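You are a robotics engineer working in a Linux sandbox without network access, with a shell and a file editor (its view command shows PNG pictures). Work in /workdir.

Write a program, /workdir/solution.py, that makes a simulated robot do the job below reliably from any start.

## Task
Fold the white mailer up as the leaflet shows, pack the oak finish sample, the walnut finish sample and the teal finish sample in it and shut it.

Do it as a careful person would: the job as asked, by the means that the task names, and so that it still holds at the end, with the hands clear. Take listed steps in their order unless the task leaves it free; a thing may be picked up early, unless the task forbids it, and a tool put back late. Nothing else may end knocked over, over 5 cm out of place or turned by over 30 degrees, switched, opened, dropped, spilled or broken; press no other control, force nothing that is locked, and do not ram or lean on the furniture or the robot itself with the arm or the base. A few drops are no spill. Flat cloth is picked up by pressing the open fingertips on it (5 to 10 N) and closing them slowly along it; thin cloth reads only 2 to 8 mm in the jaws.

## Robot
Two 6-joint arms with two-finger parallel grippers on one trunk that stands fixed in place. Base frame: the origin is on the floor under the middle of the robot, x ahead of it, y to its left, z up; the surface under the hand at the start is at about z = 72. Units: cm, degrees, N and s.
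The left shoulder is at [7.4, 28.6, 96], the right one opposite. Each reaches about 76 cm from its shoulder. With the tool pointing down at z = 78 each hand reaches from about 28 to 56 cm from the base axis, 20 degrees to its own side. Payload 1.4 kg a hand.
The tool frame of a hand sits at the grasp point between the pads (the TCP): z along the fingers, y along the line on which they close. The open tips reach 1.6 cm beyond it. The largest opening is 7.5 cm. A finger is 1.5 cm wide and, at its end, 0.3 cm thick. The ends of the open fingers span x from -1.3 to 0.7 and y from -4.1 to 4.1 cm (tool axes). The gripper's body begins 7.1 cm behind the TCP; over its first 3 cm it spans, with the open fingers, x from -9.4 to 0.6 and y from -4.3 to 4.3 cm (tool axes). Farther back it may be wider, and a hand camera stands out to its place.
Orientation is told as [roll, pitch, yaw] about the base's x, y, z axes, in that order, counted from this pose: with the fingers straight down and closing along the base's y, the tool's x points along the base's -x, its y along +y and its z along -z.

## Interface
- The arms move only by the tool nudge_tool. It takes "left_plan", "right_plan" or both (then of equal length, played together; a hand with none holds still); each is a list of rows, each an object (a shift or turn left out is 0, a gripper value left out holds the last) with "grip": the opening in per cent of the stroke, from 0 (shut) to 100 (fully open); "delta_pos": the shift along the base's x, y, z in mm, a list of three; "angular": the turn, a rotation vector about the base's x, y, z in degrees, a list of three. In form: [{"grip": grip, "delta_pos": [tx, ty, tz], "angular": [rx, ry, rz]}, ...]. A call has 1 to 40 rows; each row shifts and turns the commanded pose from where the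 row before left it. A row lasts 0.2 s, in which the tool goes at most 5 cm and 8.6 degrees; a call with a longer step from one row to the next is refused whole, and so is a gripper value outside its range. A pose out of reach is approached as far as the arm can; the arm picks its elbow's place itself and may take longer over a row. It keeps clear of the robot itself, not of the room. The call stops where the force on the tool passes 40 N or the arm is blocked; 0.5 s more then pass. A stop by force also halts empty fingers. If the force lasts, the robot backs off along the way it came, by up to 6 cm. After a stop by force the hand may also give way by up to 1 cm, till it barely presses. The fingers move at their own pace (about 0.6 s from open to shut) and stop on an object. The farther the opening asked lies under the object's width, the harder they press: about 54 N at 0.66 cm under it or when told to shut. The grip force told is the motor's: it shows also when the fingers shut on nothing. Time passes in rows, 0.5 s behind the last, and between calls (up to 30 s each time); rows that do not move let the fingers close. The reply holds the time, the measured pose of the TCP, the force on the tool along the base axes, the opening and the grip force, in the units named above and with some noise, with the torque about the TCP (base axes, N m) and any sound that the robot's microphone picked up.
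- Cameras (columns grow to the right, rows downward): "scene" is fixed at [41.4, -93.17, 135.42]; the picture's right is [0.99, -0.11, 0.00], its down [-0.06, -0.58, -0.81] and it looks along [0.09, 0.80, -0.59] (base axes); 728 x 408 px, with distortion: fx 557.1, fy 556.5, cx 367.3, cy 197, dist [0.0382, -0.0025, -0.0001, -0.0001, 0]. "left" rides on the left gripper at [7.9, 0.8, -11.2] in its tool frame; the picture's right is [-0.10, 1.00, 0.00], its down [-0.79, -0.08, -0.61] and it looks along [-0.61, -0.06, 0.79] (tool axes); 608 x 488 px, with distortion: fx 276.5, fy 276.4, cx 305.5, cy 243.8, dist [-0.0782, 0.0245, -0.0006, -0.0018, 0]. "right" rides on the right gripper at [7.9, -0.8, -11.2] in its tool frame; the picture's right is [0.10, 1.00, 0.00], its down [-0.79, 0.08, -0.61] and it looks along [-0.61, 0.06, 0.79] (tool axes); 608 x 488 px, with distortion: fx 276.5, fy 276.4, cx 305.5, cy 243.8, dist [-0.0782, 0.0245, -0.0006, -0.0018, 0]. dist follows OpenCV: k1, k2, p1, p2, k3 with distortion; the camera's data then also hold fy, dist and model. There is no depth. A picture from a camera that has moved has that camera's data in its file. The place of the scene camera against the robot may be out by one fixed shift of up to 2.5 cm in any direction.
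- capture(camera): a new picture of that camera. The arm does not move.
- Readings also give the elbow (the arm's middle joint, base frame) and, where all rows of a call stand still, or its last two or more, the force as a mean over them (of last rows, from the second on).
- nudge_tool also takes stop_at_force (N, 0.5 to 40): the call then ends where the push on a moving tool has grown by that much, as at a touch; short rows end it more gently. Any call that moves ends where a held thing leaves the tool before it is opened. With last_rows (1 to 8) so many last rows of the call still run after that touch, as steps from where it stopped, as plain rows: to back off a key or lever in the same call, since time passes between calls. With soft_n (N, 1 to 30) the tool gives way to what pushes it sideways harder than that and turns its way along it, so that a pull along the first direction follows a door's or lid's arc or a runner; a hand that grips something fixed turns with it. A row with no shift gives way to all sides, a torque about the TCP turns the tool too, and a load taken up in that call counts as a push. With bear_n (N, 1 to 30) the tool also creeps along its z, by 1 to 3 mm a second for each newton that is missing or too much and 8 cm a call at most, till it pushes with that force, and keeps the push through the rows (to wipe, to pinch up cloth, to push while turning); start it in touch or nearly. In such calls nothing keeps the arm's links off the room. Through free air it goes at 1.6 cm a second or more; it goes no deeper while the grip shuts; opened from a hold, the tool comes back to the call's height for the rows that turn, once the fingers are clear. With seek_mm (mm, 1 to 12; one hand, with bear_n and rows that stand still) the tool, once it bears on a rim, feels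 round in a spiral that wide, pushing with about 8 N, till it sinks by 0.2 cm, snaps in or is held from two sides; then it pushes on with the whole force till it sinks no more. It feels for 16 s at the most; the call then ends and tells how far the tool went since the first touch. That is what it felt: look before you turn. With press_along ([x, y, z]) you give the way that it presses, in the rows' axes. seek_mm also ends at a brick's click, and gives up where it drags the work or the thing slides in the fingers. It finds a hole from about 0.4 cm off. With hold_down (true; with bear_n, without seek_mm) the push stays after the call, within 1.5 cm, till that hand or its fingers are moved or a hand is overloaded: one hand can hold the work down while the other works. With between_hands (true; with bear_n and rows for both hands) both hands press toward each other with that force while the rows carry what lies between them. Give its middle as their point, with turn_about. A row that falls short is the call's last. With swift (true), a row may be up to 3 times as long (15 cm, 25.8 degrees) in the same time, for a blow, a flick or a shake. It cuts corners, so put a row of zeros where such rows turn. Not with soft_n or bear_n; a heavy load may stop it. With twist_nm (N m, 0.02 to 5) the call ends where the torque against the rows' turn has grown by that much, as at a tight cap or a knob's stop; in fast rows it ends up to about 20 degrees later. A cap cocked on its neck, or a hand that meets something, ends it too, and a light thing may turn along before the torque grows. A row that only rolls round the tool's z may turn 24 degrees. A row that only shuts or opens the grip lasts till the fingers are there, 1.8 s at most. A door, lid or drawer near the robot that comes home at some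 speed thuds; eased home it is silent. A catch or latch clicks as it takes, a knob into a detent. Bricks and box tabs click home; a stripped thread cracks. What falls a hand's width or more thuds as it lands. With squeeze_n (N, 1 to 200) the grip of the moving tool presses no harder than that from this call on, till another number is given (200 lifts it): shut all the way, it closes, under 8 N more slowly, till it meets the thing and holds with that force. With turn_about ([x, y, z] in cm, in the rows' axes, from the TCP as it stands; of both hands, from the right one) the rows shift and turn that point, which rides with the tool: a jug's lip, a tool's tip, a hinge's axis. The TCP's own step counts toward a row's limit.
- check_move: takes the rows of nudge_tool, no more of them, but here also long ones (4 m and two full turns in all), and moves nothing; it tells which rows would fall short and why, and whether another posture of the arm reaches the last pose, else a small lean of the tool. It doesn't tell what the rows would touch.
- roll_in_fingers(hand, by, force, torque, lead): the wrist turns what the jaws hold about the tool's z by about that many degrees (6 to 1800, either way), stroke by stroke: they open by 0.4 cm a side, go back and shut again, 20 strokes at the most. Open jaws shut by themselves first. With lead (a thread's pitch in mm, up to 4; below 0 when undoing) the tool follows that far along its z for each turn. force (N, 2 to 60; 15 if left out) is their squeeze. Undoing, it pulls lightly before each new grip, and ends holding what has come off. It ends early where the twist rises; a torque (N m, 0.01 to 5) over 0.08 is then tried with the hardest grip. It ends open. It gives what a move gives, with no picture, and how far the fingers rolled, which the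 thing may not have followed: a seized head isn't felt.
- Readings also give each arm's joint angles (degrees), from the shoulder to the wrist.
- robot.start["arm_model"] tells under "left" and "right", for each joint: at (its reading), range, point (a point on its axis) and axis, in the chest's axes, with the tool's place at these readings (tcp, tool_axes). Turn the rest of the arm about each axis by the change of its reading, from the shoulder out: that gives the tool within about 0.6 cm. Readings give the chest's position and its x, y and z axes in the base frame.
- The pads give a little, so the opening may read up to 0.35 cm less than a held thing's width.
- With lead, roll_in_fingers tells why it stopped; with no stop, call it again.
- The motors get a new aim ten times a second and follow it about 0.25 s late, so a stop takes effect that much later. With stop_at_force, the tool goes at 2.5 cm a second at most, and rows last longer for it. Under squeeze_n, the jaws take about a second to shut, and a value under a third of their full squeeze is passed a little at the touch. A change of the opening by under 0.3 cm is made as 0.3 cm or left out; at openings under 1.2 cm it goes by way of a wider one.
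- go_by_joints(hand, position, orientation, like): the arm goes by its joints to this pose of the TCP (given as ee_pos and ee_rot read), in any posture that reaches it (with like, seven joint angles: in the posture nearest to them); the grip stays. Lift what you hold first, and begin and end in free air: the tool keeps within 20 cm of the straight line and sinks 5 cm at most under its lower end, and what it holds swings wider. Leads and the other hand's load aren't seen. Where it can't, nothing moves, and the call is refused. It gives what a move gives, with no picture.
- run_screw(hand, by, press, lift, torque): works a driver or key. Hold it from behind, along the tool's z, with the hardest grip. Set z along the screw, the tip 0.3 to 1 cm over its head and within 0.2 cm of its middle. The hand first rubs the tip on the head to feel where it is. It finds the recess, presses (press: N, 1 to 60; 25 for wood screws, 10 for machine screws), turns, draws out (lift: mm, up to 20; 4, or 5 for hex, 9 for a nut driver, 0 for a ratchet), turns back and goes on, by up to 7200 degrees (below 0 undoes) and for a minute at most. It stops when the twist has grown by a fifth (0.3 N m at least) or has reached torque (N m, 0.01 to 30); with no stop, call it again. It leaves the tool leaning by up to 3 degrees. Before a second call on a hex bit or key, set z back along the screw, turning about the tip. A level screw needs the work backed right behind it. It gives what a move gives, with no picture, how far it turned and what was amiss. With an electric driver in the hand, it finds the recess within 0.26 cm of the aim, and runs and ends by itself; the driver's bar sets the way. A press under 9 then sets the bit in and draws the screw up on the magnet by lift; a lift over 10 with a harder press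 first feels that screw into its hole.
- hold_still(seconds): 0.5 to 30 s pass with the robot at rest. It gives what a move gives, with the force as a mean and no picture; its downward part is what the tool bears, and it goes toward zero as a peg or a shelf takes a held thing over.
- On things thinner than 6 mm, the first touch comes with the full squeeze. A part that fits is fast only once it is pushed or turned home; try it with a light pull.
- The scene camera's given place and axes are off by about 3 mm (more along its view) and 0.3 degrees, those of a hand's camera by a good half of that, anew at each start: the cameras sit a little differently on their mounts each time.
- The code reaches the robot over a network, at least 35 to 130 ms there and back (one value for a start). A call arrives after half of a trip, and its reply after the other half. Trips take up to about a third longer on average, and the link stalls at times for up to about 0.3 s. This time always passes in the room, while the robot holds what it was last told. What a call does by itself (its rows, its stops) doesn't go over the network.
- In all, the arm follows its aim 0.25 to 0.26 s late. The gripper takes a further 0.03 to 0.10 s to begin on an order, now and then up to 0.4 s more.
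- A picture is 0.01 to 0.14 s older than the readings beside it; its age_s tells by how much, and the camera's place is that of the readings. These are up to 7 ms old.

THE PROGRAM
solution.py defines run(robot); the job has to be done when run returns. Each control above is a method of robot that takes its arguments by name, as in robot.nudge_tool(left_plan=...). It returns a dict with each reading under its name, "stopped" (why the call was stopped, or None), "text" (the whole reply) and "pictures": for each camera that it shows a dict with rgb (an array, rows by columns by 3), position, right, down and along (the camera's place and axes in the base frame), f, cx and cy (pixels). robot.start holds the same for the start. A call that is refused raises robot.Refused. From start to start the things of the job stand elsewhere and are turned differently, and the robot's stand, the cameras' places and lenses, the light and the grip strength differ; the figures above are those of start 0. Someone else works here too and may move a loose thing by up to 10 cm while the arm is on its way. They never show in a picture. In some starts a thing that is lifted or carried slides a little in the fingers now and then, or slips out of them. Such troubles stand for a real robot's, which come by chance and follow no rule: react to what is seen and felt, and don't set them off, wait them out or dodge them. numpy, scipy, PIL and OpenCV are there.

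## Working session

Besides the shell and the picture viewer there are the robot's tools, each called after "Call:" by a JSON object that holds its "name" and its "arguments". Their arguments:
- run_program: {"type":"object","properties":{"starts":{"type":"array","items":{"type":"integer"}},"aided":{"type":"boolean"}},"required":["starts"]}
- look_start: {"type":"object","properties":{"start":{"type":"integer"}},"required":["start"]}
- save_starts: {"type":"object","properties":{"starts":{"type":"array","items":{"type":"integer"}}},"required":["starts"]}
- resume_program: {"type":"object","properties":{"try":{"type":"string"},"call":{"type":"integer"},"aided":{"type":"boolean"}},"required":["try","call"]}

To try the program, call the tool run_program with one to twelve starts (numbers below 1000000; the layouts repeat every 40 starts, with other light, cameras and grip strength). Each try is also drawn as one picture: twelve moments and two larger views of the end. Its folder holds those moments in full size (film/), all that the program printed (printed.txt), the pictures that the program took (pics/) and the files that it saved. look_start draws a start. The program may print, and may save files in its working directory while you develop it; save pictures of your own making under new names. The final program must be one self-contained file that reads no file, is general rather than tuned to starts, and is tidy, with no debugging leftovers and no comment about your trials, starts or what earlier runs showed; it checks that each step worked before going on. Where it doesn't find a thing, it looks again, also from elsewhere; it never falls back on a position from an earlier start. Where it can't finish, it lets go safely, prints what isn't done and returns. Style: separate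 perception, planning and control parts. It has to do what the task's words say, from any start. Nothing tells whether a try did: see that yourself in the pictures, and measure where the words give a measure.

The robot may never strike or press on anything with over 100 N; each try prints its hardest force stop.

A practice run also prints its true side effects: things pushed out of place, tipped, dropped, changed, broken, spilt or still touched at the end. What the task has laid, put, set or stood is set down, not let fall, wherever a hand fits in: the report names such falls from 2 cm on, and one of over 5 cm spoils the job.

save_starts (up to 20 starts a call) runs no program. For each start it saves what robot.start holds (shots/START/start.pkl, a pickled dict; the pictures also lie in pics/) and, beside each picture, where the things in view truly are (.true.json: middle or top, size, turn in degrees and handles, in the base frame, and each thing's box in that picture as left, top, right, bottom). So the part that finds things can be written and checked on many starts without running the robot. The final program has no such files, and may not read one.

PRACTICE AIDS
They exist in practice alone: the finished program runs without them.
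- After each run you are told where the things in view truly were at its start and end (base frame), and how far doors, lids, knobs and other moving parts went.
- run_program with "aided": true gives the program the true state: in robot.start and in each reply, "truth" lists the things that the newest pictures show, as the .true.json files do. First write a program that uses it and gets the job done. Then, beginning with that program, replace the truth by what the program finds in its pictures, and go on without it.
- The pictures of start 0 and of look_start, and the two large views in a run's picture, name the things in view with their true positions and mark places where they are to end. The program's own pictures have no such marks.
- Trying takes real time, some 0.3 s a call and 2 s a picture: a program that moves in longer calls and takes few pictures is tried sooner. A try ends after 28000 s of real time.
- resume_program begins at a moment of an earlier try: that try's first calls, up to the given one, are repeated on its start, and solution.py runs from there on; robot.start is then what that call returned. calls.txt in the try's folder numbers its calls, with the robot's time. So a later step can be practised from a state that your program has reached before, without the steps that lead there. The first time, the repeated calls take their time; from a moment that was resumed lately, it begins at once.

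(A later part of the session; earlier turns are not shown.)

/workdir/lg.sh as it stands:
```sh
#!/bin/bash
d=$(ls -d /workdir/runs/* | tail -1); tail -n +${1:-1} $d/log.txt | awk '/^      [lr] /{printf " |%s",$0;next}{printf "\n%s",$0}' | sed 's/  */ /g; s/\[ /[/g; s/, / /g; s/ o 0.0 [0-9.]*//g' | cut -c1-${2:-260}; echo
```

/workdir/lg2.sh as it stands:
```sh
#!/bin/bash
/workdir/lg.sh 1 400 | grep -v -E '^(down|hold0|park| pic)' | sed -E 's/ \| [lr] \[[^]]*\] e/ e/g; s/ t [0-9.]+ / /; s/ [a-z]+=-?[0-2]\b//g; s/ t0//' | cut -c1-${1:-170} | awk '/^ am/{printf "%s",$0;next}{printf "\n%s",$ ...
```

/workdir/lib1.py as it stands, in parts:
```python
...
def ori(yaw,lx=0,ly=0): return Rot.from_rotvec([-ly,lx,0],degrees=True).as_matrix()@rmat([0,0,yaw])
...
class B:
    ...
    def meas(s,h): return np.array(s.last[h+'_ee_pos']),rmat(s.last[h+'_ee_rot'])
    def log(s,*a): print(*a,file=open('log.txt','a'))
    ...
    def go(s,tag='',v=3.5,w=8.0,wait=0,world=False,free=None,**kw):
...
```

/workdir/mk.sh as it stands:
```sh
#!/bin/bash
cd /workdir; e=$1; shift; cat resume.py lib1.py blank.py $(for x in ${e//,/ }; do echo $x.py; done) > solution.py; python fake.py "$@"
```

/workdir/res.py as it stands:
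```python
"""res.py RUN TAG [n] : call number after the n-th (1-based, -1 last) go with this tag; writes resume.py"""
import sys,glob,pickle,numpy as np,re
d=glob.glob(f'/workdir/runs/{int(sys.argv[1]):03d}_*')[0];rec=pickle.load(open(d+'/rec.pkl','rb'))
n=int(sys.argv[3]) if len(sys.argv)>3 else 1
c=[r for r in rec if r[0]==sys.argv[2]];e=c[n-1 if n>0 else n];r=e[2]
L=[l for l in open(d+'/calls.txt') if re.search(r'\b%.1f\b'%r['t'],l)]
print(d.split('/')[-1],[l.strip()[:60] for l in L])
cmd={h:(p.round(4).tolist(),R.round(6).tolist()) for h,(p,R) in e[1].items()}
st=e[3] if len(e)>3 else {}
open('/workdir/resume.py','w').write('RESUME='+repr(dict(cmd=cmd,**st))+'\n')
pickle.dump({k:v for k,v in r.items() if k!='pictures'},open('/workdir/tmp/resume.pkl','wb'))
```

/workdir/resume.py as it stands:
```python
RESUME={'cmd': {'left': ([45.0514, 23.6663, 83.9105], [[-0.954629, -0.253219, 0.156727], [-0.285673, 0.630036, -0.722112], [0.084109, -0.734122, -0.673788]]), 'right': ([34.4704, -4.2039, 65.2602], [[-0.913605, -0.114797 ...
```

Call:
{"name": "resume_program", "arguments": {"try": "048_start21", "call": 146, "aided": true}}

```text
start 21: the program ran to its end; ended at 291 s after 12 calls; force stops 0; side effects: none; picture: runs/049_start21/film.png
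truly, at the start (base frame, cm): white mailer middle [40.7, 5.3, 72.1], turned -67.0 degrees; oak finish sample middle [36.9, -24.5, 74.2], turned -94.0 degrees; white mailer inside top [41.0, 5.5, 72.3], turned -67.0 degrees; walnut finish sample middle [45.8, -25.0, 74.2], turned -94.0 degrees; teal finish sample middle [54.8, -25.6, 74.2], turned -94.0 degrees; white mailer front wall middle [32.5, 1.8, 72.1], turned to 0.0 degrees (shut 90.0, open 0.0); white mailer left front ear middle [27.9, 12.9, 72.1], turned to -0.0 degrees (shut 90.0, open 0.0); sample board middle [45.8, -25.0, 72.7], turned -94.0 degrees; white mailer right front ear middle [37.3, -9.2, 72.1], turned to -0.0 degrees (shut 90.0, open 0.0); white mailer left outer wall middle [35.5, 17.3, 72.1], turned to -0.0 degrees (shut 90.0, open 0.0); white mailer right inner wall middle [48.6, -13.3, 72.1], turned to 0.0 degrees (shut 90.0, open 0.0); white mailer left wall top middle [34.1, 20.6, 72.1], turned to 0.0 degrees (shut 90.0, open 0.0); white mailer right wall top middle [47.2, -10.0, 72.1], turned to 0.0 degrees (shut 90.0, open 0.0); white mailer right outer wall middle [45.8, -6.7, 72.1], turned to -0.0 degrees (shut 90.0, open 0.0); white mailer left inner wall middle [32.7, 23.9, 72.1], turned to 0.0 degrees (shut 90.0, open 0.0); white mailer back wall middle [48.9, 8.8, 72.1], turned to -0.0 degrees (shut 90.0, open 0.0)
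truly, at the end (base frame, cm): white mailer middle [41.9, 9.6, 72.2], turned -86.0 degrees; white mailer inside top [42.3, 9.7, 72.3], turned -86.0 degrees; teal finish sample middle [54.8, -25.6, 74.2], turned -94.0 degrees; white mailer right back ear middle [45.6, 0.4, 75.2], turned to 89.5 degrees (shut 90.0, open 0.0); white mailer right inner wall middle [42.5, 0.5, 75.4], turned to 85.4 degrees (shut 90.0, open 0.0); white mailer right outer wall middle [42.6, -0.2, 75.4], turned to 89.6 degrees (shut 90.0, open 0.0); white mailer right wall top middle [42.5, 0.2, 78.6], turned to 95.0 degrees (shut 90.0, open 0.0); white mailer right front ear middle [39.4, -0.1, 75.3], turned to 89.5 degrees (shut 90.0, open 0.0); white mailer left lid wing middle [46.1, 21.1, 84.1], turned to 6.1 degrees (shut 90.0, open 0.0); white mailer left back ear middle [46.7, 22.0, 75.3], turned to -1.5 degrees (shut 90.0, open 0.0); white mailer back wall middle [47.5, 10.0, 75.4], turned to 91.1 degrees (shut 90.0, open 0.0); white mailer right lid wing middle [47.9, -1.1, 84.2], turned to 1.4 degrees (shut 90.0, open 0.0); white mailer front wall middle [36.2, 9.3, 75.4], turned to 89.5 degrees (shut 90.0, open 0.0); white mailer lid middle [47.2, 10.0, 84.1], turned to 1.3 degrees (shut 90.0, open 0.0); white mailer left outer wall middle [41.0, 22.7, 72.2], turned to 0.3 degrees (shut 90.0, open 0.0); white mailer left wall top middle [40.7, 26.3, 72.2], turned to -0.0 degrees (shut 90.0, open 0.0)
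truly, parts that move: white mailer front wall turns from 90 (shut) to 0 (open) degrees: 0 at the start, 0 to 91.4 on the way, 89.5 at the end; white mailer left front ear turns from 90 (shut) to 0 (open) degrees: -0 at the start, -1 to -0 on the way, -1 at the end; white mailer right front ear turns from 90 (shut) to 0 (open) degrees: -0 at the start, -0 to 90 on the way, 89.5 at the end; white mailer left outer wall turns from 90 (shut) to 0 (open) degrees: -0 at the start, -0.5 to 0.7 on the way, 0.3 at the end; white mailer right inner wall turns from 90 (shut) to 0 (open) degrees: 0 at the start, 0 to 121.6 on the way, 85.4 at the end; white mailer left wall top turns from 90 (shut) to 0 (open) degrees: 0 at the start, 0 to 1.2 on the way, -0 at the end; white mailer right wall top turns from 90 (shut) to 0 (open) degrees: 0 at the start, 0 to 95.1 on the way, 95 at the end; white mailer right outer wall turns from 90 (shut) to 0 (open) degrees: -0 at the start, -0 to 90.4 on the way, 89.6 at the end
```

```bash
cd /workdir && ./lg2.sh 260; python - <<'E'
import pickle,cv2,numpy as np,glob
L=pickle.load(open(sorted(glob.glob('runs/*'))[-1]+'/log.pkl','rb'))
g=lambda i:L[i][2]['pictures'][L[i][0]]['rgb'][:,:,::-1]
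a=[cv2.resize(g(1)[240:440,300:500],None,fx=3,fy=3,interpolation=cv2.INTER_CUBIC),cv2.resize(g(2)[220:420,200:400],None,fx=3,fy=3,interpolation=cv2.INTER_CUBIC),cv2.resize(g(0)[100:300,220:420],None,fx=3,fy=3,interpolation=cv2.INTER_CUBIC)]
cv2.imwrite('tmp/z.png',np.hstack(a))
E
```

```text
hold M[-0.1 0.3 0.4] -83 t2 bw=90 fw=91 llw=8 rbe=90 rfe=90 riw=114 row=90 rwt=66 e [-0.7 0.5 0.5] F [-2.0 -0.7 16.2] o 0.95 13.6
 [0.5 -44.5 3.5] corner 1.8032517129849452 rail 8.043339805834549
hold M[-0.2 0.4 0.7] -83 t6 bw=90 fw=91 llw=6 rbe=90 rfe=90 riw=113 row=90 rwt=67 e [-1.3 0.6 0.4] F [-4.4 -0.5 20.4] o 0.94 13.7
 [-0.9 -48.5 5.2] corner 2.273117497607487 rail 8.074648514742577
hold M[-0.2 0.4 0.8] -83 t6 bw=90 fw=91 llw=6 rbe=90 rfe=90 riw=112 row=90 rwt=68 e [-1.6 0.5 -0.1] F [-4.8 -0.2 29.1] o 0.94 13.4
 [-1.5 -48.1 5.9] corner 1.7680315654557006 rail 7.613399384391116
hold M[-0.2 0.5 0.2] -82 bw=91 fw=90 llw=8 rbe=90 rfe=90 riw=94 row=90 rwt=86 heard: click click e [-0.7 0.6 -0.1] F [-3.9 0.1 23.8] o 1.24 0.1
 [0.0 -50.1 3.9] corner 1.7850232408094087 rail 7.40399329305184
hold M[-0.2 0.4 0.1] -82 bw=91 fw=90 llw=9 l=3 rbe=90 rfe=90 riw=93 row=90 rwt=87 e [-0.7 0.6 -0.1] F [-3.1 -1.7 24.8] o 1.06 11.6
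 [0.0 -50.4 4.1] corner 1.7892880085978362 rail 7.373402381550221
hold M[-0.2 0.3 1. ] -82 t5 bw=91 fw=90 llw=7 rbe=90 rfe=90 riw=85 row=90 rwt=95 e [-0.6 0.8 -0.1] F [-3.7 2.0 22.5] o 2.95 0.1
hold M[0.2 -1.6 0.2] -86 bw=91 fw=90 llw=6 rbe=90 rfe=90 riw=85 row=90 rwt=95 e [-0.2 0.1 0.1] F [-1.2 -0.7 0.7] e [-0.3 -0.5 -0.7] F [0.0 -0.5 0.1] o 2.97 0.0
```

View /workdir/tmp/z.png

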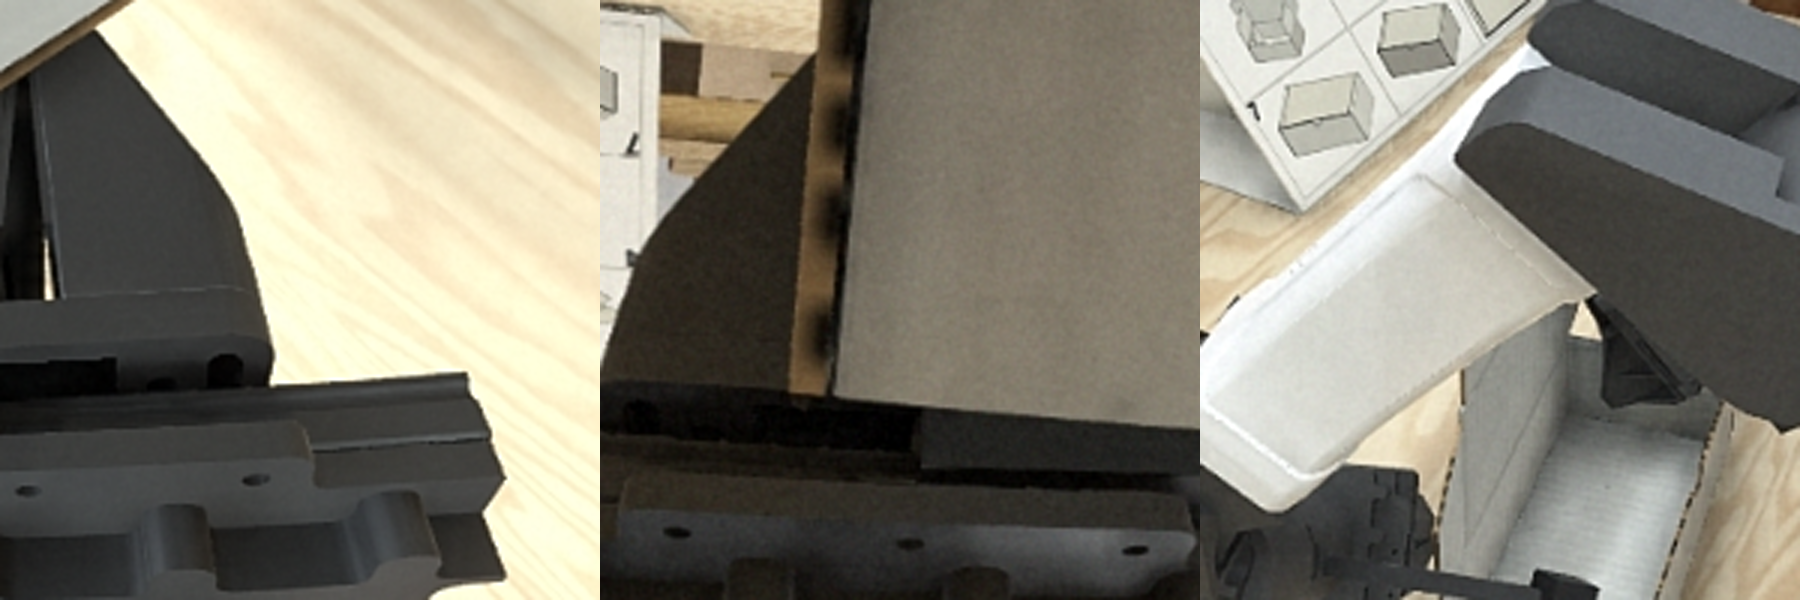

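```bash
cd /workdir
python res.py 46 pinch 1 && cat > e9.py <<'E'
def main(b):
    fl='row rwt riw rbe rfe base'
    P=lambda lr:ori(0,-lr,0);y=-8.6;nf=not b.fake
    def RP(F,g,l,z=7.0,px=-3.0):
        R=P(l);c=np.array([px,y,z]);return (c-R@[0.6,0,-7.1],R,g,(-F*Z*nf,c))
    for F,l,g in ((0,51,2),(8,51,1.25),(15,51,1.25),(22,51,1.25),(28,51,1.25),(28,51,0.9),(28,51,1.3),(28,51,0.9),(28,51,1.3)):
        r=b.go('hold',R=RP(F,g,l,7.4 if F else 8.5),v=0.7,w=3,wait=3,squeeze_n=30,free=fl)
        p,R=b.meas('right');b.log('   ',r['right_ee_rot'],'corner %.2f'%((p+R@[.65,0,1.6])[2]-72),'rail %.2f'%((p+R@[.6,0,-7.1])[2]-72))
        if 'click' in r['text']: break
    b.go('hold',R=[RP(0,1.3,51,8.3),RP(0,3,51,9)],v=0.7,wait=3)
E
./mk.sh pb,e9 21
```

```text
046_start21 ['135 249.6 s nudge_tool']
time 15
```

```bash
cd /workdir; ls; cat e9.py; cat resume.py; cat mk.sh lg.sh lg2.sh
```

```text
blank.py
e1.py
e2.py
e3.py
e4.py
e5.py
e6.py
e6b.py
e7.py
e8.py
e9.py
fake.py
lg.sh
lg2.sh
lib0.py
lib1.py
mk.sh
model.py
pb.py
pics
res.py
resume.py
runs
shots
solution.py
start0
tmp
def main(b):
    fl='row rwt riw rbe rfe base'
    P=lambda lr:ori(0,-lr,0);y=-8.6;nf=not b.fake
    def RP(F,g,l,z=7.0,px=-3.0):
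        R=P(l);c=np.array([px,y,z]);return (c-R@[0.6,0,-7.1],R,g,(-F*Z*nf,c))
    for F,l,g in ((0,51,2),(8,51,1.25),(15,51,1.25),(22,51,1.25),(28,51,1.25),(28,51,0.9),(28,51,1.3),(28,51,0.9),(28,51,1.3)):
        r=b.go('hold',R=RP(F,g,l,7.4 if F else 8.5),v=0.7,w=3,wait=3,squeeze_n=30,free=fl)
        p,R=b.meas('right');b.log('   ',r['right_ee_rot'],'corner %.2f'%((p+R@[.65,0,1.6])[2]-72),'rail %.2f'%((p+R@[.6,0,-7.1])[2]-72))
        if 'click' in r['text']: break
    b.go('hold',R=[RP(0,1.3,51,8.3),RP(0,3,51,9)],v=0.7,wait=3)
RESUME={'cmd': {'left': ([35.55, 17.4, 76.98], [[-0.043, 0.998817, 0.022722], [0.911821, 0.04853, -0.40771], [-0.40833, 0.003186, -0.912829]]), 'right': ([43.329, 2.0548, 75.1702], [[-0.730908, -0.034899, 0.681583], [-0.025524, 0.999391, 0.023801], [-0.681998, 0.0, -0.731354]])}, 'o': [41.6, 11.2, 72.0], 'hd': 2.0, 'g': {'left': 0.0, 'right': 1.25}, 'A': {'fw': 90, 'bw': 88, 'rbe': 90, 'rfe': 90, 'row': 90, 'rwt': 90, 'riw': 90}}
#!/bin/bash
cd /workdir; e=$1; shift; cat resume.py lib1.py blank.py $(for x in ${e//,/ }; do echo $x.py; done) > solution.py; python fake.py "$@"
#!/bin/bash
d=$(ls -d /workdir/runs/* | tail -1); tail -n +${1:-1} $d/log.txt | awk '/^      [lr] /{printf " |%s",$0;next}{printf "\n%s",$0}' | sed 's/  */ /g; s/\[ /[/g; s/, / /g; s/ o 0.0 [0-9.]*//g' | cut -c1-${2:-260}; echo
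#!/bin/bash
/workdir/lg.sh 1 400 | grep -v -E '^(down|hold0|park| pic)' | sed -E 's/ \| [lr] \[[^]]*\] e/ e/g; s/ t [0-9.]+ / /; s/ [a-z]+=-?[0-2]\b//g; s/ t0//' | cut -c1-${1:-170} | awk '/^ am/{printf "%s",$0;next}{printf "\n%s",$0}'; echo
```

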